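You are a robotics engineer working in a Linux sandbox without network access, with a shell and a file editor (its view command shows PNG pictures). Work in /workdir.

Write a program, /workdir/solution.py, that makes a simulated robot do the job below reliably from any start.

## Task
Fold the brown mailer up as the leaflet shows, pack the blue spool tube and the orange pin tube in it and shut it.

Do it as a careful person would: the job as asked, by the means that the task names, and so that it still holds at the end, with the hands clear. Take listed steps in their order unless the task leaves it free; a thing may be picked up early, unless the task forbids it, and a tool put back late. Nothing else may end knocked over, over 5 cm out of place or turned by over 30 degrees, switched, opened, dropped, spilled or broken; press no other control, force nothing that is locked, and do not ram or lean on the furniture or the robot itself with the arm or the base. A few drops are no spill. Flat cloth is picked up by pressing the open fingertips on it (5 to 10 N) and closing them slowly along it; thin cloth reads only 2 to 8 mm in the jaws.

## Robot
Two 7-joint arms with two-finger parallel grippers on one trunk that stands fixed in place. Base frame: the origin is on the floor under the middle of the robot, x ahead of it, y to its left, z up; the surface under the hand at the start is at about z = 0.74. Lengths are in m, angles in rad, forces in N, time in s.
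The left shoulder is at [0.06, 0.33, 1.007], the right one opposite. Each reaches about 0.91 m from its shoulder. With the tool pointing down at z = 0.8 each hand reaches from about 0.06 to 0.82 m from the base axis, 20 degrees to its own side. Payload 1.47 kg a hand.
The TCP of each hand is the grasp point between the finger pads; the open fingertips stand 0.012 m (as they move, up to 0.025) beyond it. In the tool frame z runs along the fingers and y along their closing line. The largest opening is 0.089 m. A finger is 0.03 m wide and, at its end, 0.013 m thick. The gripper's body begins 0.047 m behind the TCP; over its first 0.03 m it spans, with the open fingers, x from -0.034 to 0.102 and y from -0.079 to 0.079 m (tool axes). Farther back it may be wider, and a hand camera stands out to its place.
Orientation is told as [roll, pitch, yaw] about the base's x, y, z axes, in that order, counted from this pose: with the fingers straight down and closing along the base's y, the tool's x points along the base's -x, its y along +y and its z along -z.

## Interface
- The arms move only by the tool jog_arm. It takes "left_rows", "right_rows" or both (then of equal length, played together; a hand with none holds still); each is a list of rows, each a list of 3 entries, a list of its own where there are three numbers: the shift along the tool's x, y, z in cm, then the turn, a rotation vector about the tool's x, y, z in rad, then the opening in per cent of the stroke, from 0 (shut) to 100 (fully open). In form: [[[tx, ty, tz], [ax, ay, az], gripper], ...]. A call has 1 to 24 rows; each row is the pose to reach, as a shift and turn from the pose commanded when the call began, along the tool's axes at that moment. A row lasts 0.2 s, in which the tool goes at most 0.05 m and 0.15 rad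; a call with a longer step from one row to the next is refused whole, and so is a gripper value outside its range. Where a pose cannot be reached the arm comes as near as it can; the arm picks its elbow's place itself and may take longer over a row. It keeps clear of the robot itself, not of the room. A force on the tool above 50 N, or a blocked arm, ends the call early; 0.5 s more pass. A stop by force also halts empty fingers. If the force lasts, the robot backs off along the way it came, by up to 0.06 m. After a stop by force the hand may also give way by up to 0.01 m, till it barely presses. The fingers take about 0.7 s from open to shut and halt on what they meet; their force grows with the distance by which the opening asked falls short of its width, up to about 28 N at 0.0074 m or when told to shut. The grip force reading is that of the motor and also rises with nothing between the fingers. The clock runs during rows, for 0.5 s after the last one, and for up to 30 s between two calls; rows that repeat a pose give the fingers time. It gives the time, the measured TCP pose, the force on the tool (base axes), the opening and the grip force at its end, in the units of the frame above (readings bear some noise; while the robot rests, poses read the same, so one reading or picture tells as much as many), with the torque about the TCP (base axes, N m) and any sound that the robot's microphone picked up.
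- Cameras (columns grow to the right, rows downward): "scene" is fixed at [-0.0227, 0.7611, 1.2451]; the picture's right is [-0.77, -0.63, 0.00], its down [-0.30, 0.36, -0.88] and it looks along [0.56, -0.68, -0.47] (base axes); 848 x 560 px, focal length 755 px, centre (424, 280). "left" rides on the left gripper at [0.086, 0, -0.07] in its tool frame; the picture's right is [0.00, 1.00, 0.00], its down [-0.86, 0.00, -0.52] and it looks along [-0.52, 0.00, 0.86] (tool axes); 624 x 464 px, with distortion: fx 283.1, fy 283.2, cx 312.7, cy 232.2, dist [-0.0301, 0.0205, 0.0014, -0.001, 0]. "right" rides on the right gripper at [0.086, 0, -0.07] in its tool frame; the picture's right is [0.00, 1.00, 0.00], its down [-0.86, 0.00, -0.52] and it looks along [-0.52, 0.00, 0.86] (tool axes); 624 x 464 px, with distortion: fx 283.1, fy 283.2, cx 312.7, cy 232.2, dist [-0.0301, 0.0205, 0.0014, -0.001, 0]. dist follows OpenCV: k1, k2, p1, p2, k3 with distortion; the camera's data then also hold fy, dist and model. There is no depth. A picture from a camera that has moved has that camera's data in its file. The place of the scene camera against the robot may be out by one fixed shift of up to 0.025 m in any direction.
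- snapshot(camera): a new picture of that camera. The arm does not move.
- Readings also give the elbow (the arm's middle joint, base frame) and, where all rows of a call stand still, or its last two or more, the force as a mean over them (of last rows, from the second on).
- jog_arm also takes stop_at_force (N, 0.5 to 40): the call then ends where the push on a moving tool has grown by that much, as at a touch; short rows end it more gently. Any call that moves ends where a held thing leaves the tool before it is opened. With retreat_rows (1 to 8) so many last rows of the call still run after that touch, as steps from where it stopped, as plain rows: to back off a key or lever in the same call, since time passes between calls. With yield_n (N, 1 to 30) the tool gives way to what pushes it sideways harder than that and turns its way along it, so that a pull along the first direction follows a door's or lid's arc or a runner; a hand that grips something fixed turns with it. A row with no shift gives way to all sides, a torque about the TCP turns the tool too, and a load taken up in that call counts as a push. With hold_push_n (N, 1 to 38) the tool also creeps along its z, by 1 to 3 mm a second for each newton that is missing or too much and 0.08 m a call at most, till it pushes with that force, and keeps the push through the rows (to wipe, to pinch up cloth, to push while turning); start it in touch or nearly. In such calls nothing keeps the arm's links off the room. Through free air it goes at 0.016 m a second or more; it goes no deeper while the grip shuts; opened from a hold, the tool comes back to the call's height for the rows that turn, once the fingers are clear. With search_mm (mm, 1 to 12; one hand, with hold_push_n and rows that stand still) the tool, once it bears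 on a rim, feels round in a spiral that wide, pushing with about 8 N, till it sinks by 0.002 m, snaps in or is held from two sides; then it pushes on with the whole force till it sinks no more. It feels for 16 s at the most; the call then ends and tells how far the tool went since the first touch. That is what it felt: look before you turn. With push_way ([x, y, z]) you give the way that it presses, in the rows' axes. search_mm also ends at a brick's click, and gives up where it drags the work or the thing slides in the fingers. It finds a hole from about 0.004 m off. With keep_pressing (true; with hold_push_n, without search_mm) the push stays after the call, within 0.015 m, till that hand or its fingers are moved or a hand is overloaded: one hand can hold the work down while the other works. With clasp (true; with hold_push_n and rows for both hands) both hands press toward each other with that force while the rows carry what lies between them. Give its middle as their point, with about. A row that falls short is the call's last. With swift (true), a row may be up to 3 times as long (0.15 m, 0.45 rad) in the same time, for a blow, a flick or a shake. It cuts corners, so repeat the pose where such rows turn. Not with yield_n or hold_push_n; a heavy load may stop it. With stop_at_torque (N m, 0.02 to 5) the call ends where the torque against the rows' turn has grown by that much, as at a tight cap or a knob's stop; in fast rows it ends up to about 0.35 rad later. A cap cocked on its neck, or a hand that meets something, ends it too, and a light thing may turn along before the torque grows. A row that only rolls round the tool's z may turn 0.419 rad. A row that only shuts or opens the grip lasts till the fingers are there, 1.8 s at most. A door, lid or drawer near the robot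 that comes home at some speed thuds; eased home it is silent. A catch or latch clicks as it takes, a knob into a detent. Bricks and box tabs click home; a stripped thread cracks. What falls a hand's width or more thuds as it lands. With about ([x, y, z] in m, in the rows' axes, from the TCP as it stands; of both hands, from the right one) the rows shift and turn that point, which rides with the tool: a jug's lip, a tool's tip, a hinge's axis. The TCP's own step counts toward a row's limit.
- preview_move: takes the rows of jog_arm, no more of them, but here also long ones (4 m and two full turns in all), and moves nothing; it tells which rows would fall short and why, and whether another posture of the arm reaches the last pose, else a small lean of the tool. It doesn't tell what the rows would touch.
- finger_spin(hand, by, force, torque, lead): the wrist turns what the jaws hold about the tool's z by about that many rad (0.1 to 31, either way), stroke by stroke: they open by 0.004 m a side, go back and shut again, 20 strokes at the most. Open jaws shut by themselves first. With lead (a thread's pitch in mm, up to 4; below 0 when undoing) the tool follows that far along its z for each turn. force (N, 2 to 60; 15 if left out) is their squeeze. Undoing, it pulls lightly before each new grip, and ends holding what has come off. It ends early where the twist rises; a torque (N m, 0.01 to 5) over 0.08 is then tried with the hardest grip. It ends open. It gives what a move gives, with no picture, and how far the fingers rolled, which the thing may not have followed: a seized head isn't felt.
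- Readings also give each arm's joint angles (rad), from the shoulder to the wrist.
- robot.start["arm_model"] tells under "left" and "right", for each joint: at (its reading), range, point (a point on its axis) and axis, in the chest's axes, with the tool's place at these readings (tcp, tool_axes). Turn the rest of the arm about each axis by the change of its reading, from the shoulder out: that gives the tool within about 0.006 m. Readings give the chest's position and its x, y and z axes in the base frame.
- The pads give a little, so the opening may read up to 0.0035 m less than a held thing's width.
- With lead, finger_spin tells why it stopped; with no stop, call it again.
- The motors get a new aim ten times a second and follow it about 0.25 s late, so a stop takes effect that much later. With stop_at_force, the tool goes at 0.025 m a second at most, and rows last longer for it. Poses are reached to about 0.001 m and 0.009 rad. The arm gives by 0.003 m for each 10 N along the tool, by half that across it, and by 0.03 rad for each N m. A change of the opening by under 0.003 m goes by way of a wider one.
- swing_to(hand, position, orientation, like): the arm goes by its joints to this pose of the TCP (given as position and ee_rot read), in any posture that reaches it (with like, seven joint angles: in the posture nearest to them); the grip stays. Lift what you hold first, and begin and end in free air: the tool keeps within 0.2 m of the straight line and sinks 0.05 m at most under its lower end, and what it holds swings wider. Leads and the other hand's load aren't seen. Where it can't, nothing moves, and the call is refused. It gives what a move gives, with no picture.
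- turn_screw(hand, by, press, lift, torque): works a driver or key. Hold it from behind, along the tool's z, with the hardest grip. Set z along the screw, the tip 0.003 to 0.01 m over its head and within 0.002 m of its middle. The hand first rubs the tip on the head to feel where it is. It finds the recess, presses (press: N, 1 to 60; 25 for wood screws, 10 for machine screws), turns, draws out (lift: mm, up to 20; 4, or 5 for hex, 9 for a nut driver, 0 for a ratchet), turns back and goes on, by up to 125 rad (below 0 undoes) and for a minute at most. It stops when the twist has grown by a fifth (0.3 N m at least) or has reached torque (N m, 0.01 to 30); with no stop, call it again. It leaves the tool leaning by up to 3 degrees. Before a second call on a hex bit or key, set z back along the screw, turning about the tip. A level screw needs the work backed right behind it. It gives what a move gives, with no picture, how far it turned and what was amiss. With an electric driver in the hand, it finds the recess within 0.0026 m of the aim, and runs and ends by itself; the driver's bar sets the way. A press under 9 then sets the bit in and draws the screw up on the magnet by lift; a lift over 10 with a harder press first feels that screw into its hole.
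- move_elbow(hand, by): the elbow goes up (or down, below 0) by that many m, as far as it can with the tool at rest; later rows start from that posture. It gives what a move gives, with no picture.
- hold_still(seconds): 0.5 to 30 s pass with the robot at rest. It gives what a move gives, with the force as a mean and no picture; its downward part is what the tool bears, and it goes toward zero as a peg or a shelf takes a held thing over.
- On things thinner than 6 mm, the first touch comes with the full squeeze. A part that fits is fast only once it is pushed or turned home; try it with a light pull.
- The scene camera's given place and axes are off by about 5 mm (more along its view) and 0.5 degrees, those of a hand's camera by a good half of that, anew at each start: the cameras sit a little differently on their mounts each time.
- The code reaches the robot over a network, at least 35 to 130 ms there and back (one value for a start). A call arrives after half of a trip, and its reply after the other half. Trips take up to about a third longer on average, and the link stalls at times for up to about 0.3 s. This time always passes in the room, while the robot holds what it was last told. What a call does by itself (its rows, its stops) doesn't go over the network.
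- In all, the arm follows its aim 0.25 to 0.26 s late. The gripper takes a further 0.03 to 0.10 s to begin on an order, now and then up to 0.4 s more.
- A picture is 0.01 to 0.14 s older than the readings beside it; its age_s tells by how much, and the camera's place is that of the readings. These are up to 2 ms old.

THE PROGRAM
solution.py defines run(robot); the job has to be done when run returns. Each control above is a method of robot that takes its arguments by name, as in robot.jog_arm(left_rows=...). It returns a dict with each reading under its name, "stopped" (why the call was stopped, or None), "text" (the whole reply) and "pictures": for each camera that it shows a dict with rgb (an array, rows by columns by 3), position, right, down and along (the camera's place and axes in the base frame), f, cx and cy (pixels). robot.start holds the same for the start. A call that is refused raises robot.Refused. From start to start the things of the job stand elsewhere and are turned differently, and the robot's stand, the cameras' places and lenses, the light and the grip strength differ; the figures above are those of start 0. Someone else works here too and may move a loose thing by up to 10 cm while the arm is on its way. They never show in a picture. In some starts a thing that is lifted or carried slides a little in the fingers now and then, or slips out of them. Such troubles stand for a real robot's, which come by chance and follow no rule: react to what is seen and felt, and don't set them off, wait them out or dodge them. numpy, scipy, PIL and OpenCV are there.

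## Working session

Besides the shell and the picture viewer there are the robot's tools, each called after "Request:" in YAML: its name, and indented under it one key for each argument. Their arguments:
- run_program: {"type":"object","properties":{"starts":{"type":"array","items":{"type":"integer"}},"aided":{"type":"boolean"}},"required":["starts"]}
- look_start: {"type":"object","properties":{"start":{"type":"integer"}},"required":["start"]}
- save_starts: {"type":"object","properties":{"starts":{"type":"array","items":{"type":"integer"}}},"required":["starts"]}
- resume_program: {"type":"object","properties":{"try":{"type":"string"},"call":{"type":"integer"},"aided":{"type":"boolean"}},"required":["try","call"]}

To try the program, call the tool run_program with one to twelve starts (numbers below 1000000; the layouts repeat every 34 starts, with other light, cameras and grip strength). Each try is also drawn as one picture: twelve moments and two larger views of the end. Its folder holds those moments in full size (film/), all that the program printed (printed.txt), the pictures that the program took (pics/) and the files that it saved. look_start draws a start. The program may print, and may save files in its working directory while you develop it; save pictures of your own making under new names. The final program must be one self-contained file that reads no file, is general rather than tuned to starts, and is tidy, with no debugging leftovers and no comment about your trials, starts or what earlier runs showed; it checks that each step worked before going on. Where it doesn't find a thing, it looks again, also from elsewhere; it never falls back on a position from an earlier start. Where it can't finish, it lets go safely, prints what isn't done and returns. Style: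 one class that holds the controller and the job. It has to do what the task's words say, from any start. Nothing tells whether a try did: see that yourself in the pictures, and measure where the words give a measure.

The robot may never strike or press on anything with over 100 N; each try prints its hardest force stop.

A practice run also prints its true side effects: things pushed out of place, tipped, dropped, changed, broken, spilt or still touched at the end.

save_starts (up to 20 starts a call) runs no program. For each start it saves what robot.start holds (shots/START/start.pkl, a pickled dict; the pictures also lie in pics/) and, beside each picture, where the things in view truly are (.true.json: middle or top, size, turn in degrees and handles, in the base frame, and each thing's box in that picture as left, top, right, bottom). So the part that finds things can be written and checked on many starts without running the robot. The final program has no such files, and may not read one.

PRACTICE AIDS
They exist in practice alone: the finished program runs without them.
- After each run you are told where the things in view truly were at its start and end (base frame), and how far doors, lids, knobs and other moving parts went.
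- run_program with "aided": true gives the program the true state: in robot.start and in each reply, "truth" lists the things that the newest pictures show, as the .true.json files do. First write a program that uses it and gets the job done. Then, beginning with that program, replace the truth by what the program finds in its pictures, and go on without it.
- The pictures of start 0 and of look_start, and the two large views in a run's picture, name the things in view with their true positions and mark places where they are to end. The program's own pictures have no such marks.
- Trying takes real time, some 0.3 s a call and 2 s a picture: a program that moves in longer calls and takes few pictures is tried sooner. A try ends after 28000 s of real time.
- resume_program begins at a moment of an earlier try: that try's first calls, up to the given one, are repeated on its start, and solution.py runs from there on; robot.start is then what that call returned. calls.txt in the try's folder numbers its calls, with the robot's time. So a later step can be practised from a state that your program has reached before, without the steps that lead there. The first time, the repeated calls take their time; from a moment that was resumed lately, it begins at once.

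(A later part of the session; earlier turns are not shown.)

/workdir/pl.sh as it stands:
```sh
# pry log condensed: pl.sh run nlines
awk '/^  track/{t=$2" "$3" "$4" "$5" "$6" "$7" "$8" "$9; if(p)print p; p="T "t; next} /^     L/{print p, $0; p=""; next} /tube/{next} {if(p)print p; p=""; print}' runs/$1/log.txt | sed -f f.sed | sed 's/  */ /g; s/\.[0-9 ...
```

Request:
run_program:
  starts: [0,14,22,34,56]
  aided: true

```text
start 0: the program ran to its end; ended at 233 s after 147 calls; force stops 0; side effects: none; picture: runs/063_start0/film.png
truly, at the start (base frame, m): brown mailer middle [0.44, 0.126, 0.742], turned -102.0 degrees; blue spool tube middle [0.382, 0.394, 0.753], turned 134.0 degrees; brown mailer inside top [0.444, 0.125, 0.743], turned -102.0 degrees; orange pin tube middle [0.481, -0.125, 0.753], turned 177.0 degrees; brown mailer left inner wall middle [0.478, 0.305, 0.742], turned to 0.1 degrees (shut 90.0, open 0.0); brown mailer left wall top middle [0.471, 0.273, 0.742], turned to -0.2 degrees (shut 90.0, open 0.0); brown mailer right inner wall middle [0.403, -0.053, 0.742], turned to 0.1 degrees (shut 90.0, open 0.0); brown mailer left outer wall middle [0.464, 0.241, 0.742], turned to -0.4 degrees (shut 90.0, open 0.0); brown mailer right wall top middle [0.409, -0.022, 0.742], turned to 0.1 degrees (shut 90.0, open 0.0); brown mailer right back ear middle [0.496, 0.004, 0.742], turned to 0.8 degrees (shut 90.0, open 0.0); brown mailer right outer wall middle [0.416, 0.01, 0.741], turned to 0.4 degrees (shut 90.0, open 0.0); brown mailer left front ear middle [0.384, 0.247, 0.742], turned to -0.0 degrees (shut 90.0, open 0.0); brown mailer left back ear middle [0.54, 0.215, 0.742], turned to -0.0 degrees (shut 90.0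, open 0.0); brown mailer right lid wing middle [0.577, -0.004, 0.742], turned to 0.5 degrees (shut 90.0, open 0.0); brown mailer right front ear middle [0.34, 0.037, 0.742], turned to 0.6 degrees (shut 90.0, open 0.0); brown mailer back wall middle [0.52, 0.109, 0.742], turned to -0.0 degrees (shut 90.0, open 0.0)
truly, at the end (base frame, m): brown mailer middle [0.531, 0.308, 0.746], turned -142.0 degrees; blue spool tube middle [0.429, 0.492, 0.753], turned -158.0 degrees; brown mailer inside top [0.534, 0.305, 0.748], turned -142.0 degrees; orange pin tube middle [0.48, -0.345, 0.753], turned 180.0 degrees; brown mailer right inner wall middle [0.387, 0.196, 0.742], turned to 0.5 degrees (shut 90.0, open 0.0); brown mailer right wall top middle [0.413, 0.215, 0.742], turned to 0.4 degrees (shut 90.0, open 0.0); brown mailer right outer wall middle [0.438, 0.236, 0.742], turned to 1.9 degrees (shut 90.0, open 0.0); leaflet middle [0.829, 0.036, 0.876], turned -90.0 degrees; brown mailer right front ear middle [0.398, 0.305, 0.743], turned to 1.7 degrees (shut 90.0, open 0.0); brown mailer right back ear middle [0.496, 0.179, 0.742], turned to 1.5 degrees (shut 90.0, open 0.0); brown mailer right lid wing middle [0.553, 0.121, 0.743], turned to 1.1 degrees (shut 90.0, open 0.0); brown mailer tuck flap middle [0.677, 0.122, 0.747], turned to 1.2 degrees (shut 90.0, open 0.0); brown mailer front wall middle [0.482, 0.372, 0.747], turned to 0.2 degrees (shut 90.0, open 0.0); brown mailer back wall middle [0.581, 0.244, 0.746], turned to 0.1 degrees (shut 90.0, open 0.0); brown mailer lid middle [0.63, 0.182, 0.746], turned to 0.2 degrees (shut 90.0, open 0.0); brown mailer left lid wing middle [0.708, 0.242, 0.746], turned to -11.6 degrees (shut 90.0, open 0.0)
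truly, parts that move: brown mailer left inner wall turns from 90 (shut) to 0 (open) degrees: 0.1 at the start, 0.1 to 0.3 on the way, 0.2 at the end; brown mailer left wall top turns from 90 (shut) to 0 (open) degrees: -0.2 at the start, -0.3 to 0.1 on the way, 0 at the end; brown mailer right inner wall turns from 90 (shut) to 0 (open) degrees: 0.1 at the start, -1.6 to 1 on the way, 0.5 at the end; brown mailer left outer wall turns from 90 (shut) to 0 (open) degrees: -0.4 at the start, -0.6 to 0.2 on the way, -0.5 at the end; brown mailer right wall top turns from 90 (shut) to 0 (open) degrees: 0.1 at the start, -1.4 to 1.2 on the way, 0.4 at the end; brown mailer right back ear turns from 90 (shut) to 0 (open) degrees: 0.8 at the start, 0.7 to 1.9 on the way, 1.5 at the end; brown mailer right outer wall turns from 90 (shut) to 0 (open) degrees: 0.4 at the start, -0.1 to 3.7 on the way, 1.9 at the end; brown mailer left front ear turns from 90 (shut) to 0 (open) degrees: -0 at the start, -0 to 0.4 on the way, 0.3 at the end

start 14: the program ran to its end; ended at 210 s after 144 calls; force stops 0; side effects: none; picture: runs/063_start14/film.png
truly, at the start (base frame, m): brown mailer middle [0.492, -0.027, 0.742], turned -88.0 degrees; blue spool tube middle [0.482, 0.264, 0.753], turned 66.0 degrees; brown mailer inside top [0.496, -0.027, 0.744], turned -88.0 degrees; orange pin tube middle [0.416, -0.441, 0.753], turned 117.0 degrees; brown mailer left inner wall middle [0.485, 0.155, 0.742], turned to 0.1 degrees (shut 90.0, open 0.0); brown mailer left wall top middle [0.487, 0.123, 0.742], turned to 0.1 degrees (shut 90.0, open 0.0); brown mailer left front ear middle [0.409, 0.077, 0.742], turned to 1.2 degrees (shut 90.0, open 0.0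); brown mailer left outer wall middle [0.488, 0.09, 0.742], turned to 0.8 degrees (shut 90.0, open 0.0); brown mailer left back ear middle [0.568, 0.083, 0.742], turned to 0.6 degrees (shut 90.0, open 0.0); brown mailer front wall middle [0.412, -0.031, 0.742], turned to -0.0 degrees (shut 90.0, open 0.0); brown mailer left lid wing middle [0.649, 0.077, 0.742], turned to 0.6 degrees (shut 90.0, open 0.0); brown mailer back wall middle [0.574, -0.024, 0.742], turned to -0.0 degrees (shut 90.0, open 0.0); brown mailer right front ear middle [0.417, -0.138, 0.743], turned to -0.0 degrees (shut 90.0, open 0.0); brown mailer right inner wall middle [0.5, -0.21, 0.744], turned to -0.0 degrees (shut 90.0, open 0.0); brown mailer right wall top middle [0.498, -0.178, 0.743], turned to -0.1 degrees (shut 90.0, open 0.0); brown mailer right outer wall middle [0.497, -0.145, 0.743], turned to -0.4 degrees (shut 90.0, open 0.0)
truly, at the end (base frame, m): brown mailer middle [0.472, 0.162, 0.765], turned -123.0 degrees; blue spool tube middle [0.479, 0.425, 0.753], turned -180.0 degrees; brown mailer inside top [0.476, 0.159, 0.765], turned -123.0 degrees; orange pin tube middle [0.416, -0.441, 0.753], turned 117.0 degrees; brown mailer right inner wall middle [0.371, 0.011, 0.758], turned to 9.0 degrees (shut 90.0, open 0.0); brown mailer right wall top middle [0.388, 0.037, 0.758], turned to 1.2 degrees (shut 90.0, open 0.0); brown mailer right outer wall middle [0.407, 0.064, 0.763], turned to -10.2 degrees (shut 90.0, open 0.0); brown mailer right front ear middle [0.35, 0.114, 0.79], turned to -8.8 degrees (shut 90.0, open 0.0); brown mailer right back ear middle [0.478, 0.029, 0.75], turned to -0.0 degrees (shut 90.0, open 0.0); brown mailer front wall middle [0.409,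 0.204, 0.791], turned to 0.1 degrees (shut 90.0, open 0.0); brown mailer right lid wing middle [0.551, -0.007, 0.748], turned to -0.0 degrees (shut 90.0, open 0.0); leaflet middle [0.816, -0.029, 0.873], turned -82.0 degrees; brown mailer back wall middle [0.538, 0.119, 0.748], turned to 17.6 degrees (shut 90.0, open 0.0); brown mailer lid middle [0.605, 0.076, 0.746], turned to -0.2 degrees (shut 90.0, open 0.0); brown mailer tuck flap middle [0.668, 0.035, 0.744], turned to 1.1 degrees (shut 90.0, open 0.0); brown mailer left front ear middle [0.468, 0.293, 0.789], turned to 1.0 degrees (shut 90.0, open 0.0)
truly, parts that move: brown mailer left inner wall turns from 90 (shut) to 0 (open) degrees: 0.1 at the start, 0.1 to 0.1 on the way, 0.1 at the end; brown mailer left wall top turns from 90 (shut) to 0 (open) degrees: 0.1 at the start, 0.1 to 0.1 on the way, 0.1 at the end; brown mailer left front ear turns from 90 (shut) to 0 (open) degrees: 1.2 at the start, 1 to 1.2 on the way, 1 at the end; brown mailer left outer wall turns from 90 (shut) to 0 (open) degrees: 0.8 at the start, 0.2 to 0.8 on the way, 0.2 at the end; brown mailer left back ear turns from 90 (shut) to 0 (open) degrees: 0.6 at the start, 0.6 to 0.9 on the way, 0.9 at the end; brown mailer front wall turns from 90 (shut) to 0 (open) degrees: -0 at the start, -0 to 0.3 on the way, 0.1 at the end; brown mailer left lid wing turns from 90 (shut) to 0 (open) degrees: 0.6 at the start, 0.5 to 0.7 on the way, 0.5 at the end; brown mailer back wall turns from 90 (shut) to 0 (open) degrees: -0 at the start, -0.3 to 50.8 on the way, 17.6 at the end
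CRASH .py", line 1826, in track
    try: return MailerJob.track(s, views, guesses, calibrate, **k)
                ~~~~~~~~~~~~~~~^^^^^^^^^^^^^^^^^^^^^^^^^^^^^^^^^^^
  File "solution.py", line 842, in track
    raise Setback("the mailer is not to be seen")
<run_path>.Setback: the mailer is not to be seen

start 22: the program ran to its end; ended at 257 s after 164 calls; force stops 2, the hardest at 50 N; side effects: none; picture: runs/063_start22/film.png
truly, at the start (base frame, m): brown mailer middle [0.474, 0.183, 0.742], turned -119.0 degrees; blue spool tube middle [0.413, 0.409, 0.753], turned -59.0 degrees; brown mailer inside top [0.477, 0.181, 0.744], turned -119.0 degrees; orange pin tube middle [0.483, -0.335, 0.753], turned -20.0 degrees; brown mailer right back ear middle [0.491, 0.051, 0.742], turned to 0.9 degrees (shut 90.0, open 0.0); brown mailer right lid wing middle [0.566, 0.019, 0.742], turned to 0.6 degrees (shut 90.0, open 0.0); brown mailer right inner wall middle [0.385, 0.023, 0.742], turned to 0.1 degrees (shut 90.0, open 0.0); brown mailer right wall top middle [0.4, 0.051, 0.742], turned to 0.1 degrees (shut 90.0, open 0.0); brown mailer right outer wall middle [0.416, 0.08, 0.742], turned to 0.7 degrees (shut 90.0, open 0.0); brown mailer back wall middle [0.545, 0.144, 0.742], turned to -0.0 degrees (shut 90.0, open 0.0); brown mailer lid middle [0.614, 0.105, 0.743], turned to 0.2 degrees (shut 90.0, open 0.0); brown mailer right front ear middle [0.352, 0.128, 0.742], turned to 0.8 degrees (shut 90.0, open 0.0); brown mailer tuck flap middle [0.68, 0.069, 0.744], turned to 1.7 degrees (shut 90.0, open 0.0); brown mailer front wall middle [0.403, 0.222, 0.742], turned to -0.0 degrees (shut 90.0, open 0.0); leaflet middle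 [0.782, 0.045, 0.873], turned -101.0 degrees; brown mailer left front ear middle [0.456, 0.316, 0.743], turned to -0.0 degrees (shut 90.0, open 0.0)
truly, at the end (base frame, m): brown mailer middle [0.48, 0.313, 0.743], turned -127.0 degrees; blue spool tube middle [0.475, 0.504, 0.753], turned 14.0 degrees; brown mailer inside top [0.484, 0.311, 0.744], turned -127.0 degrees; brown mailer right wall top middle [0.39, 0.192, 0.741], turned to 0.2 degrees (shut 90.0, open 0.0); brown mailer right inner wall middle [0.371, 0.166, 0.742], turned to 0.1 degrees (shut 90.0, open 0.0); brown mailer right outer wall middle [0.41, 0.218, 0.741], turned to 0.9 degrees (shut 90.0, open 0.0); brown mailer right front ear middle [0.352, 0.274, 0.742], turned to 1.1 degrees (shut 90.0, open 0.0); brown mailer right back ear middle [0.48, 0.179, 0.742], turned to 1.2 degrees (shut 90.0, open 0.0); leaflet middle [0.807, 0.11, 0.873], turned -88.0 degrees; brown mailer front wall middle [0.416, 0.361, 0.743], turned to 0.3 degrees (shut 90.0, open 0.0); brown mailer right lid wing middle [0.551, 0.138, 0.742], turned to 1.1 degrees (shut 90.0, open 0.0); brown mailer back wall middle [0.546, 0.265, 0.743], turned to -0.1 degrees (shut 90.0, open 0.0); brown mailer lid middle [0.609, 0.217, 0.743], turned to 0.0 degrees (shut 90.0, open 0.0); brown mailer tuck flap middle [0.67, 0.172, 0.743], turned to 1.3 degrees (shut 90.0, open 0.0); brown mailer left front ear middle [0.481, 0.447, 0.745], turned to 0.1 degrees (shut 90.0, open 0.0); brown mailer left outer wall middle [0.551, 0.408, 0.745], turned to -0.5 degrees (shut 90.0, open 0.0)
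truly, parts that move: brown mailer right back ear turns from 90 (shut) to 0 (open) degrees: 0.9 at the start, 0.7 to 1.5 on the way, 1.2 at the end; brown mailer right lid wing turns from 90 (shut) to 0 (open) degrees: 0.6 at the start, 0.6 to 1.2 on the way, 1.1 at the end; brown mailer right inner wall turns from 90 (shut) to 0 (open) degrees: 0.1 at the start, -1.1 to 1.1 on the way, 0.1 at the end; brown mailer right wall top turns from 90 (shut) to 0 (open) degrees: 0.1 at the start, -1.2 to 1.1 on the way, 0.2 at the end; brown mailer right outer wall turns from 90 (shut) to 0 (open) degrees: 0.7 at the start, -0.2 to 2.6 on the way, 0.9 at the end; brown mailer back wall turns from 90 (shut) to 0 (open) degrees: -0 at the start, -1.2 to 0.7 on the way, -0.1 at the end; brown mailer lid turns from 90 (shut) to 0 (open) degrees: 0.2 at the start, -2 to 0.9 on the way, 0 at the end; brown mailer right front ear turns from 90 (shut) to 0 (open) degrees: 0.8 at the start, 0.3 to 1.8 on the way, 1.1 at the end

start 34: the program ran to its end; ended at 239 s after 149 calls; force stops 1, the hardest at 50 N; side effects: sample box leaflet does not stay where it was left; picture: runs/063_start34/film.png
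truly, at the start (base frame, m): brown mailer middle [0.441, 0.125, 0.742], turned -102.0 degrees; blue spool tube middle [0.382, 0.394, 0.753], turned 134.0 degrees; brown mailer inside top [0.445, 0.124, 0.743], turned -102.0 degrees; orange pin tube middle [0.481, -0.125, 0.753], turned 177.0 degrees; brown mailer right back ear middle [0.498, 0.003, 0.742], turned to 0.7 degrees (shut 90.0, open 0.0); brown mailer right wall top middle [0.411, -0.023, 0.742], turned to 0.1 degrees (shut 90.0, open 0.0); brown mailer right outer wall middle [0.418, 0.009, 0.742], turned to 0.3 degrees (shut 90.0, open 0.0); brown mailer right inner wall middle [0.405, -0.055, 0.742], turned to 0.1 degrees (shut 90.0, open 0.0); brown mailer right lid wing middle [0.579, -0.004, 0.742], turned to 0.5 degrees (shut 90.0, open 0.0); brown mailer right front ear middle [0.342, 0.035, 0.742], turned to 0.7 degrees (shut 90.0, open 0.0); brown mailer back wall middle [0.521, 0.108, 0.742], turned to -0.0 degrees (shut 90.0, open 0.0); brown mailer left inner wall middle [0.478, 0.304, 0.742], turned to 0.1 degrees (shut 90.0, open 0.0); brown mailer lid middle [0.598, 0.092, 0.742], turned to 0.7 degrees (shut 90.0, open 0.0); brown mailer front wall middle [0.362, 0.141, 0.742], turned to 0.1 degrees (shut 90.0, open 0.0); brown mailer left wall top middle [0.471, 0.272, 0.742], turned to -0.2 degrees (shut 90.0, open 0.0); leaflet middle [0.764, 0.031, 0.873], turned -94.0 degrees
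truly, at the end (base frame, m): brown mailer middle [0.483, 0.221, 0.749], turned -134.0 degrees; blue spool tube middle [0.427, 0.488, 0.753], turned -160.0 degrees; brown mailer inside top [0.486, 0.219, 0.75], turned -134.0 degrees; orange pin tube middle [0.477, -0.345, 0.753], turned 179.0 degrees; brown mailer right inner wall middle [0.356, 0.091, 0.742], turned to 0.8 degrees (shut 90.0, open 0.0); brown mailer right wall top middle [0.378, 0.114, 0.742], turned to 0.8 degrees (shut 90.0, open 0.0); brown mailer right outer wall middle [0.401, 0.137, 0.742], turned to 2.1 degrees (shut 90.0, open 0.0); leaflet middle [0.805, -0.005, 0.879], turned -83.0 degrees; brown mailer right front ear middle [0.351, 0.2, 0.743], turned to 1.5 degrees (shut 90.0, open 0.0); brown mailer right back ear middle [0.465, 0.089, 0.743], turned to 1.5 degrees (shut 90.0, open 0.0); brown mailer tuck flap middle [0.652, 0.056, 0.749], turned to 0.6 degrees (shut 90.0, open 0.0); brown mailer front wall middle [0.426, 0.278, 0.749], turned to 0.2 degrees (shut 90.0, open 0.0); brown mailer right lid wing middle [0.529, 0.039, 0.743], turned to 1.1 degrees (shut 90.0, open 0.0); brown mailer back wall middle [0.541, 0.165, 0.749], turned to -0.0 degrees (shut 90.0, open 0.0); brown mailer lid middle [0.598, 0.109, 0.749], turned to 0.1 degrees (shut 90.0, open 0.0); brown mailer left front ear middle [0.501, 0.354, 0.755], turned to 0.1 degrees (shut 90.0, open 0.0)
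truly, parts that move: brown mailer right back ear turns from 90 (shut) to 0 (open) degrees: 0.7 at the start, 0.7 to 2.2 on the way, 1.5 at the end; brown mailer right wall top turns from 90 (shut) to 0 (open) degrees: 0.1 at the start, -1.1 to 1.4 on the way, 0.8 at the end; brown mailer right outer wall turns from 90 (shut) to 0 (open) degrees: 0.3 at the start, -0.3 to 3 on the way, 2.1 at the end; brown mailer right inner wall turns from 90 (shut) to 0 (open) degrees: 0.1 at the start, -1 to 1.2 on the way, 0.8 at the end; brown mailer right lid wing turns from 90 (shut) to 0 (open) degrees: 0.5 at the start, 0.5 to 2.3 on the way, 1.1 at the end; brown mailer right front ear turns from 90 (shut) to 0 (open) degrees: 0.7 at the start, 0 to 2.9 on the way, 1.5 at the end; brown mailer back wall turns from 90 (shut) to 0 (open) degrees: -0 at the start, -1.5 to 0.9 on the way, -0 at the end; brown mailer left inner wall turns from 90 (shut) to 0 (open) degrees: 0.1 at the start, 0.1 to 0.3 on the way, 0.2 at the end
CRASH .py", line 1826, in track
    try: return MailerJob.track(s, views, guesses, calibrate, **k)
                ~~~~~~~~~~~~~~~^^^^^^^^^^^^^^^^^^^^^^^^^^^^^^^^^^^
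  File "solution.py", line 842, in track
    raise Setback("the mailer is not to be seen")
<run_path>.Setback: the mailer is not to be seen

start 56: the program ran to its end; ended at 269 s after 171 calls; force stops 3, the hardest at 50 N; side effects: none; picture: runs/063_start56/film.png
truly, at the start (base frame, m): brown mailer middle [0.474, 0.183, 0.742], turned -119.0 degrees; blue spool tube middle [0.413, 0.409, 0.753], turned -59.0 degrees; brown mailer inside top [0.477, 0.181, 0.744], turned -119.0 degrees; orange pin tube middle [0.483, -0.335, 0.753], turned -20.0 degrees; brown mailer right inner wall middle [0.385, 0.024, 0.742], turned to 0.1 degrees (shut 90.0, open 0.0); brown mailer right back ear middle [0.491, 0.051, 0.742], turned to 0.9 degrees (shut 90.0, open 0.0); brown mailer left front ear middle [0.456, 0.316, 0.744], turned to -0.0 degrees (shut 90.0, open 0.0); brown mailer right wall top middle [0.4, 0.051, 0.742], turned to 0.1 degrees (shut 90.0, open 0.0); brown mailer right lid wing middle [0.566, 0.019, 0.742], turned to 0.6 degrees (shut 90.0, open 0.0); brown mailer left inner wall middle [0.562, 0.343, 0.743], turned to -0.0 degrees (shut 90.0, open 0.0); brown mailer left wall top middle [0.547, 0.315, 0.743], turned to -0.2 degrees (shut 90.0, open 0.0); brown mailer right outer wall middle [0.416, 0.08, 0.742], turned to 0.7 degrees (shut 90.0, open 0.0); brown mailer left outer wall middle [0.531, 0.287, 0.743], turned to -0.5 degrees (shut 90.0, open 0.0); brown mailer right front ear middle [0.352, 0.128, 0.742], turned to 0.8 degrees (shut 90.0, open 0.0); brown mailer front wall middle [0.403, 0.223, 0.742], turned to -0.0 degrees (shut 90.0, open 0.0); brown mailer back wall middle [0.545, 0.144, 0.742],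 turned to -0.0 degrees (shut 90.0, open 0.0)
truly, at the end (base frame, m): brown mailer middle [0.626, 0.384, 0.747], turned -143.0 degrees; blue spool tube middle [0.479, 0.489, 0.753], turned 10.0 degrees; brown mailer inside top [0.628, 0.381, 0.748], turned -143.0 degrees; orange pin tube middle [0.479, -0.344, 0.753], turned 0.0 degrees; brown mailer right inner wall middle [0.479, 0.276, 0.742], turned to 0.5 degrees (shut 90.0, open 0.0); brown mailer right wall top middle [0.505, 0.295, 0.742], turned to 0.4 degrees (shut 90.0, open 0.0); brown mailer right back ear middle [0.587, 0.257, 0.743], turned to 1.0 degrees (shut 90.0, open 0.0); brown mailer right outer wall middle [0.531, 0.314, 0.742], turned to 1.8 degrees (shut 90.0, open 0.0); brown mailer right lid wing middle [0.643, 0.197, 0.744], turned to 1.1 degrees (shut 90.0, open 0.0); brown mailer right front ear middle [0.492, 0.384, 0.742], turned to 1.4 degrees (shut 90.0, open 0.0); leaflet middle [0.889, 0.106, 0.878], turned -98.0 degrees; brown mailer back wall middle [0.674, 0.319, 0.748], turned to 0.2 degrees (shut 90.0, open 0.0); brown mailer lid middle [0.721, 0.256, 0.748], turned to 0.1 degrees (shut 90.0, open 0.0); brown mailer front wall middle [0.578, 0.449, 0.746], turned to 0.6 degrees (shut 90.0, open 0.0); brown mailer tuck flap middle [0.767, 0.195, 0.749], turned to -0.1 degrees (shut 90.0, open 0.0); brown mailer left back ear middle [0.759, 0.384, 0.752], turned to 0.0 degrees (shut 90.0, open 0.0)
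truly, parts that move: brown mailer right inner wall turns from 90 (shut) to 0 (open) degrees: 0.1 at the start, -0.9 to 0.9 on the way, 0.5 at the end; brown mailer right back ear turns from 90 (shut) to 0 (open) degrees: 0.9 at the start, 0.7 to 1.2 on the way, 1 at the end; brown mailer left front ear turns from 90 (shut) to 0 (open) degrees: -0 at the start, -0 to 0.2 on the way, 0.1 at the end; brown mailer right wall top turns from 90 (shut) to 0 (open) degrees: 0.1 at the start, -1 to 1 on the way, 0.4 at the end; brown mailer right lid wing turns from 90 (shut) to 0 (open) degrees: 0.6 at the start, 0.6 to 1.6 on the way, 1.1 at the end; brown mailer left inner wall turns from 90 (shut) to 0 (open) degrees: -0 at the start, -0 to 0.3 on the way, 0.2 at the end; brown mailer left wall top turns from 90 (shut) to 0 (open) degrees: -0.2 at the start, -0.3 to 0.1 on the way, -0.1 at the end; brown mailer right outer wall turns from 90 (shut) to 0 (open) degrees: 0.7 at the start, -0.3 to 2.1 on the way, 1.8 at the end
```

```bash
cd /workdir; for s in 0 34 22 56 14; do echo "#### $s"; sh pl.sh 063_start$s 70 | grep -v '^ edge\|^T \|survey\|park'; done
```

```text
#### 0
PRY 8 9 (1, np.float64(250.7340274220873)) sunk 46
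 t101 a4 d8 B (-256 441 -36) L (-54 759 0) foot 274 rel 36 lF(5 8 15) (156 14 4) rF(2 -3 4) (168 388 24)
 t111 after B (-250 443 -34) L (-56 764 1) foot 270 rel 35 lF(0 0 -0) (160 -12 140) rF(1 -1 -0) (222 381 150)
PRY 4 9 (1, np.float64(259.4682036037783)) sunk 24
 t126 a41 d8 B (-265 440 -35) L (-71 765 2) foot 277 rel 37 lF(-1 18 10) (179 62 2) rF(0 -16 7) (149 386 27)
 t136 a51 d6 B (-307 455 -45) L (-75 768 5) foot 304 rel 50 lF(1 9 17) (196 61 2) rF(-0 -1 1) (129 443 17)
 t146 after B (-319 477 -46) L (-78 779 1) foot 295 rel 47 lF(-0 0 -0) (229 48 144) rF(-1 -0 0) (189 452 150)
PRY 12 9 (1, np.float64(266.2514757463208)) sunk 19
 t162 a9 d12 B (-183 489 -13) L (-78 798 -3) foot 221 rel 10 lF(10 8 28) (96 -102 3) rF(-2 -6 4) (187 248 27)
 t173 after B (-170 488 -9) L (-77 794 -4) foot 216 rel 5 lF(-0 -1 -0) (75 -128 138) rF(-1 0 1) (236 220 145)
PRY 8 16 (1, np.float64(256.85397120923255)) sunk 46
 t189 a7 d8 B (-337 471 -42) L (-108 791 1) foot 300 rel 43 lF(5 7 17) (175 50 4) rF(2 -3 2) (148 427 23)
 t201 after B (-315 464 -40) L (-95 791 3) foot 299 rel 43 lF(1 -0 0) (166 19 143) rF(1 -1 -0) (185 420 152)
PRY 4 16 (1, np.float64(271.29198979751277)) sunk 11
 t222 a46 d4 B (-352 484 -49) L (-99 798 5) foot 330 rel 54 lF(2 7 12) (201 64 2) rF(-0 0 1) (90 440 23)
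 t233 after B (-308 531 -52) L (-36 828 0) foot 326 rel 52 lF(0 1 -0) (221 0 145) rF(-1 0 0) (116 399 150)
FREE
== end t=233 real=367
#### 34
PRY 8 9 (1, np.float64(247.26708453379828)) sunk 47
 t102 a3 d8 B (-242 435 -35) L (-48 758 1) foot 276 rel 36 lF(4 9 18) (142 12 4) rF(3 -4 8) (159 385 24)
 t113 after B (-236 437 -33) L (-50 763 2) foot 272 rel 35 lF(-0 0 0) (149 -18 138) rF(1 0 2) (211 375 148)
PRY 4 9 (1, np.float64(260.52406622204205)) sunk 23
 t127 a41 d10 B (-251 433 -33) L (-66 764 3) foot 277 rel 36 lF(1 20 11) (176 62 2) rF(1 -13 7) (154 386 26)
 t136 a50 d10 B (-291 440 -41) L (-79 763 7) foot 296 rel 48 lF(-1 14 21) (187 60 2) rF(1 -0 2) (140 439 20)
 t153 after B (-356 509 -48) L (-102 794 -4) foot 286 rel 44 lF(0 0 -1) (278 42 144) rF(-0 0 0) (219 459 152)
PRY 12 9 (1, np.float64(263.09056993702495)) sunk 22
 169 pry:1043 lF(1 -0 -0) g0 rF(0 0 0) g0 row 7 (left hand): 50 N 
 t169 a7 d12 B (-187 519 -9) L (-90 814 -8) foot 209 rel 1 lF(1 -0 -0) (110 -71 5) rF(0 0 0) (187 203 26)
 SETBACK row 7 (left hand): the force on the tool passed i
 t178 after B (-183 519 -9) L (-86 814 -9) foot 210 rel 0 lF(0 -0 -1) (106 -78 148) rF(-0 0 -0) (223 193 153)
PRY 8 16 (1, np.float64(263.21153341602405)) sunk 48
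 t196 a4 d8 B (-367 512 -46) L (-112 809 -5) foot 294 rel 41 lF(6 10 24) (167 43 4) rF(2 -4 2) (144 415 26)
 t206 after B (-287 470 -40) L (-66 793 2) foot 294 rel 42 lF(1 1 0) (95 -12 141) rF(1 -0 0) (143 383 150)
PRY 4 16 (1, np.float64(270.20632994724883)) sunk 14
 t228 a40 d4 B (-276 493 -53) L (-17 795 8) foot 343 rel 61 lF(-3 9 6) (189 61 2) rF(3 -6 7) (36 394 28)
 TRACK FAILED
Traceback (most recent call last):
 File "solution.py", line 1866, in run
 EXTRA(job) if EXTRA else job.run()
 ~~~~~^^^^^
 File "solution.py", line 1898, in EXTRA
 s.wait(2); s.track([s.view(c) for c in CAMERAS]); _leaf(s, "after"); s.foot = getattr(s, "tfoot", s.foot)
 ~~~~~~~^^^^^^^^^^^^^^^^^^^^^^^^^^^^^^
 File "solution.py", line 1826, in track
 try: return MailerJob.track(s, views, guesses, calibrate, **k)
 ~~~~~~~~~~~~~~~^^^^^^^^^^^^^^^^^^^^^^^^^^^^^^^^^^^
 File "solution.py", line 842, in track
 raise Setback("the mailer is not to be seen")
<run_path>.Setback: the mailer is not to be seen

== end t=239 real=370
#### 22
PRY 8 9 (1, np.float64(211.3410934695824)) sunk 47
 96 pry:1043 lF(-0 -1 4) g0 rF(-1 -1 0) g0 row 9 (left hand): 50 N 
 t96 a4 d8 B (-280 486 -41) L (-63 779 -7) foot 266 rel 34 lF(0 -1 4) (161 10 4) rF(-0 -1 0) (168 373 24)
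 SETBACK row 9 (left hand): the force on the tool passed i
 t108 after B (-276 485 -39) L (-64 779 -7) foot 261 rel 32 lF(-0 -0 1) (171 -9 150) rF(0 0 1) (218 371 148)
PRY 4 9 (1, np.float64(247.879461937437)) sunk 31
 t123 a1 d4 B (-284 462 -38) L (-70 772 -2) foot 273 rel 36 lF(3 6 12) (151 8 4) rF(1 -5 2) (157 381 25)
 t133 after B (-275 465 -36) L (-70 780 -1) foot 271 rel 35 lF(0 0 -0) (157 -20 144) rF(0 -0 -0) (209 370 150)
PRY 12 9 (1, np.float64(260.6588568267473)) sunk 25
 t148 a41 d12 B (-289 461 -37) L (-85 781 0) foot 280 rel 37 lF(-0 21 16) (175 63 1) rF(3 -15 5) (147 387 26)
 t159 a52 d7 B (-335 473 -47) L (-93 779 3) foot 306 rel 50 lF(2 7 16) (190 61 2) rF(0 1 0) (125 445 23)
 t169 after B (-347 498 -48) L (-94 790 -1) foot 293 rel 47 lF(-0 -0 -1) (227 45 141) rF(0 0 -1) (185 452 150)
PRY 8 16 (1, np.float64(267.6356447192237)) sunk 21
 t191 a12 d8 B (-222 512 -16) L (-97 814 -7) foot 221 rel 9 lF(6 3 24) (102 -108 3) rF(-1 -3 4) (199 245 26)
 t202 after B (-188 519 -8) L (-95 815 -8) foot 210 rel 0 lF(0 -1 -1) (56 -151 142) rF(-1 0 0) (240 188 150)
PRY 4 16 (1, np.float64(263.1256783778101)) sunk 50
 221 pry:1043 lF(-1 0 3) g0 rF(-0 -1 1) g0 row 16 (left hand): 50 N 
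 t221 a3 d4 B (-333 506 -38) L (-118 812 -4) foot 270 rel 34 lF(-1 -0 3) (153 9 5) rF(0 -1 1) (163 375 25)
 SETBACK row 16 (left hand): the force on the tool passed 
 t230 after B (-319 503 -37) L (-110 811 -3) foot 268 rel 34 lF(-0 1 0) (151 -8 148) rF(0 0 -0) (197 374 149)
PRY 8 9 (1, np.float64(259.3756750509385)) sunk 27
 t246 a4 d8 B (-332 483 -39) L (-118 804 1) foot 288 rel 40 lF(4 9 18) (161 28 4) rF(0 -6 4) (133 396 27)
 t256 after B (-313 480 -37) L (-110 807 2) foot 287 rel 39 lF(0 1 1) (155 -1 140) rF(0 -0 -0) (177 391 148)
== end t=256 real=404
#### 56
PRY 8 9 (1, np.float64(205.93068384244938)) sunk 45
 101 pry:1043 lF(0 -0 1) g0 rF(0 0 -1) g0 row 9 (left hand): 50 N 
 t101 a3 d8 B (-275 492 -45) L (-53 781 -9) foot 276 rel 36 lF(0 -0 1) (176 39 5) rF(0 0 -1) (141 373 24)
 SETBACK row 9 (left hand): the force on the tool passed i
 t111 after B (-255 490 -42) L (-50 786 -7) foot 271 rel 35 lF(-0 0 -0) (169 10 150) rF(0 -0 -0) (183 359 150)
PRY 4 9 (1, np.float64(231.544608271608)) sunk 24
 t124 a39 d8 B (-265 483 -40) L (-64 784 -5) foot 270 rel 35 lF(1 19 11) (175 62 1) rF(1 -15 9) (155 375 26)
 t134 a48 d10 B (-296 492 -48) L (-63 788 -5) foot 299 rel 43 lF(-1 23 13) (178 63 2) rF(5 -17 13) (132 418 24)
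 t148 after B (-371 579 -57) L (-75 820 -13) foot 285 rel 44 lF(-0 -1 0) (290 70 143) rF(0 -0 -0) (227 475 148)
PRY 12 9 (1, np.float64(260.6876758038556)) sunk 22
 166 pry:1043 lF(-0 0 -0) g0 rF(-0 -1 -0) g0 row 3 (left hand): 50 N 
 t166 a12 d12 B (-229 588 -22) L (-67 854 -21) foot 210 rel 1 lF(-0 -0 -0) (172 0 4) rF(-0 -1 -0) (208 202 25)
 SETBACK row 3 (left hand): the force on the tool passed i
 t175 after B (-223 588 -21) L (-63 853 -21) foot 208 rel 0 lF(-0 0 1) (165 -10 151) rF(-1 -0 0) (245 187 151)
PRY 8 16 (1, np.float64(262.1680960695349)) sunk 49
 194 pry:1043 lF(10 6 12) g0 rF(-7 -7 6) g0 left hand out of reach, approached as far as the arm can: row 12 (row 12: joint 7 at its end (1 is at the shoulder); short by 0.004
 t194 a4 d8 B (-369 596 -53) L (-85 846 -16) foot 278 rel 37 lF(2 12 12) (172 65 1) rF(2 -10 6) (144 382 26)
 SETBACK out of reach
 196 back_off:697 lF(1 -1 -0) g0 rF(0 -0 -0) g0 left hand out of reach, approached as far as the arm can: row 5 (row 5: joint 7 at its end (1 is at the shoulder); short by 0.0
 t205 after B (-172 577 -11) L (-66 869 -11) foot 210 rel 0 lF(1 0 1) (-31 -103 150) rF(1 0 0) (209 157 151)
PRY 4 16 (1, np.float64(260.14391018538015)) sunk 48
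 223 pry:1043 lF(-1 -0 2) g0 rF(1 1 0) g0 row 14 (left hand): 50 N 
 t223 a3 d4 B (-304 572 -39) L (-86 868 -6) foot 263 rel 33 lF(-0 -1 2) (163 30 5) rF(0 2 0) (160 346 23)
 SETBACK row 14 (left hand): the force on the tool passed 
 t232 after B (-294 567 -39) L (-75 864 -6) foot 264 rel 33 lF(-0 0 -0) (157 19 150) rF(0 0 1) (189 350 152)
PRY 8 9 (1, np.float64(256.74574214420227)) sunk 29
 t246 a38 d11 B (-295 557 -39) L (-77 861 -4) foot 271 rel 35 lF(1 22 10) (168 62 1) rF(7 -16 13) (144 370 27)
 t255 a47 d13 B (-326 570 -48) L (-77 865 1) foot 296 rel 49 lF(-0 18 22) (176 64 2) rF(-1 -7 8) (120 414 24)
 t269 after B (-384 626 -53) L (-106 889 -8) foot 287 rel 45 lF(1 1 -0) (257 67 142) rF(0 -1 -0) (209 460 149)
== end t=269 real=430
#### 14
PRY 8 9 (1, np.float64(275.0329750131634)) sunk 21
 t77 a6 d13 B (21 497 2) L (66 832 3) foot 236 rel 1 lF(7 18 6) (166 63 2) rF(-7 -19 8) (191 235 25)
 t86 a12 d24 B (3 503 -3) L (70 838 2) foot 237 rel 5 lF(11 31 13) (165 64 2) rF(-11 -27 10) (195 251 24)
 t96 a16 d24 B (-12 503 -6) L (71 839 1) foot 240 rel 7 lF(11 30 15) (165 63 2) rF(-4 -29 8) (197 262 24)
 t106 a20 d24 B (-30 504 -9) L (69 839 1) foot 240 rel 10 lF(9 33 12) (166 61 2) rF(-4 -28 10) (199 273 24)
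 t115 a23 d24 B (-43 501 -13) L (70 838 2) foot 245 rel 15 lF(7 34 13) (165 64 2) rF(-1 -28 12) (193 293 24)
 t125 a27 d22 B (-59 496 -16) L (67 835 3) foot 249 rel 19 lF(2 31 16) (165 62 2) rF(2 -26 10) (191 312 24)
 t134 a33 d21 B (-82 488 -21) L (64 828 5) foot 255 rel 26 lF(-0 27 15) (166 62 2) rF(3 -23 11) (181 342 24)
 t145 a40 d22 B (-104 482 -26) L (60 823 7) foot 265 rel 33 lF(3 33 14) (166 62 2) rF(4 -24 16) (167 371 24)
 t154 a43 d22 B (-113 481 -28) L (59 822 7) foot 270 rel 35 lF(3 37 11) (166 62 2) rF(0 -30 18) (161 381 24)
 t164 a45 d22 B (-120 480 -30) L (60 823 7) foot 278 rel 37 lF(1 35 15) (166 63 2) rF(4 -32 20) (154 392 24)
 t173 a48 d22 B (-130 480 -32) L (60 823 7) foot 284 rel 39 lF(1 34 14) (167 63 2) rF(2 -27 18) (150 403 24)
 t186 after B (-134 470 -31) L (50 818 9) foot 285 rel 40 lF(-1 0 -0) (170 38 129) rF(1 -0 -0) (211 428 144)
PRY 4 9 (1, np.float64(277.45567737360966)) sunk 16
 t200 a44 d4 B (-126 495 -31) L (39 820 10) foot 258 rel 41 lF(4 12 7) (157 -25 6) rF(2 -8 3) (135 371 26)
 TRACK FAILED
Traceback (most recent call last):
 File "solution.py", line 1866, in run
 EXTRA(job) if EXTRA else job.run()
 ~~~~~^^^^^
 File "solution.py", line 1898, in EXTRA
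 s.wait(2); s.track([s.view(c) for c in CAMERAS]); _leaf(s, "after"); s.foot = getattr(s, "tfoot", s.foot)
 ~~~~~~~^^^^^^^^^^^^^^^^^^^^^^^^^^^^^^
 File "solution.py", line 1826, in track
 try: return MailerJob.track(s, views, guesses, calibrate, **k)
 ~~~~~~~~~~~~~~~^^^^^^^^^^^^^^^^^^^^^^^^^^^^^^^^^^^
 File "solution.py", line 842, in track
 raise Setback("the mailer is not to be seen")
<run_path>.Setback: the mailer is not to be seen

== end t=209 real=268
```

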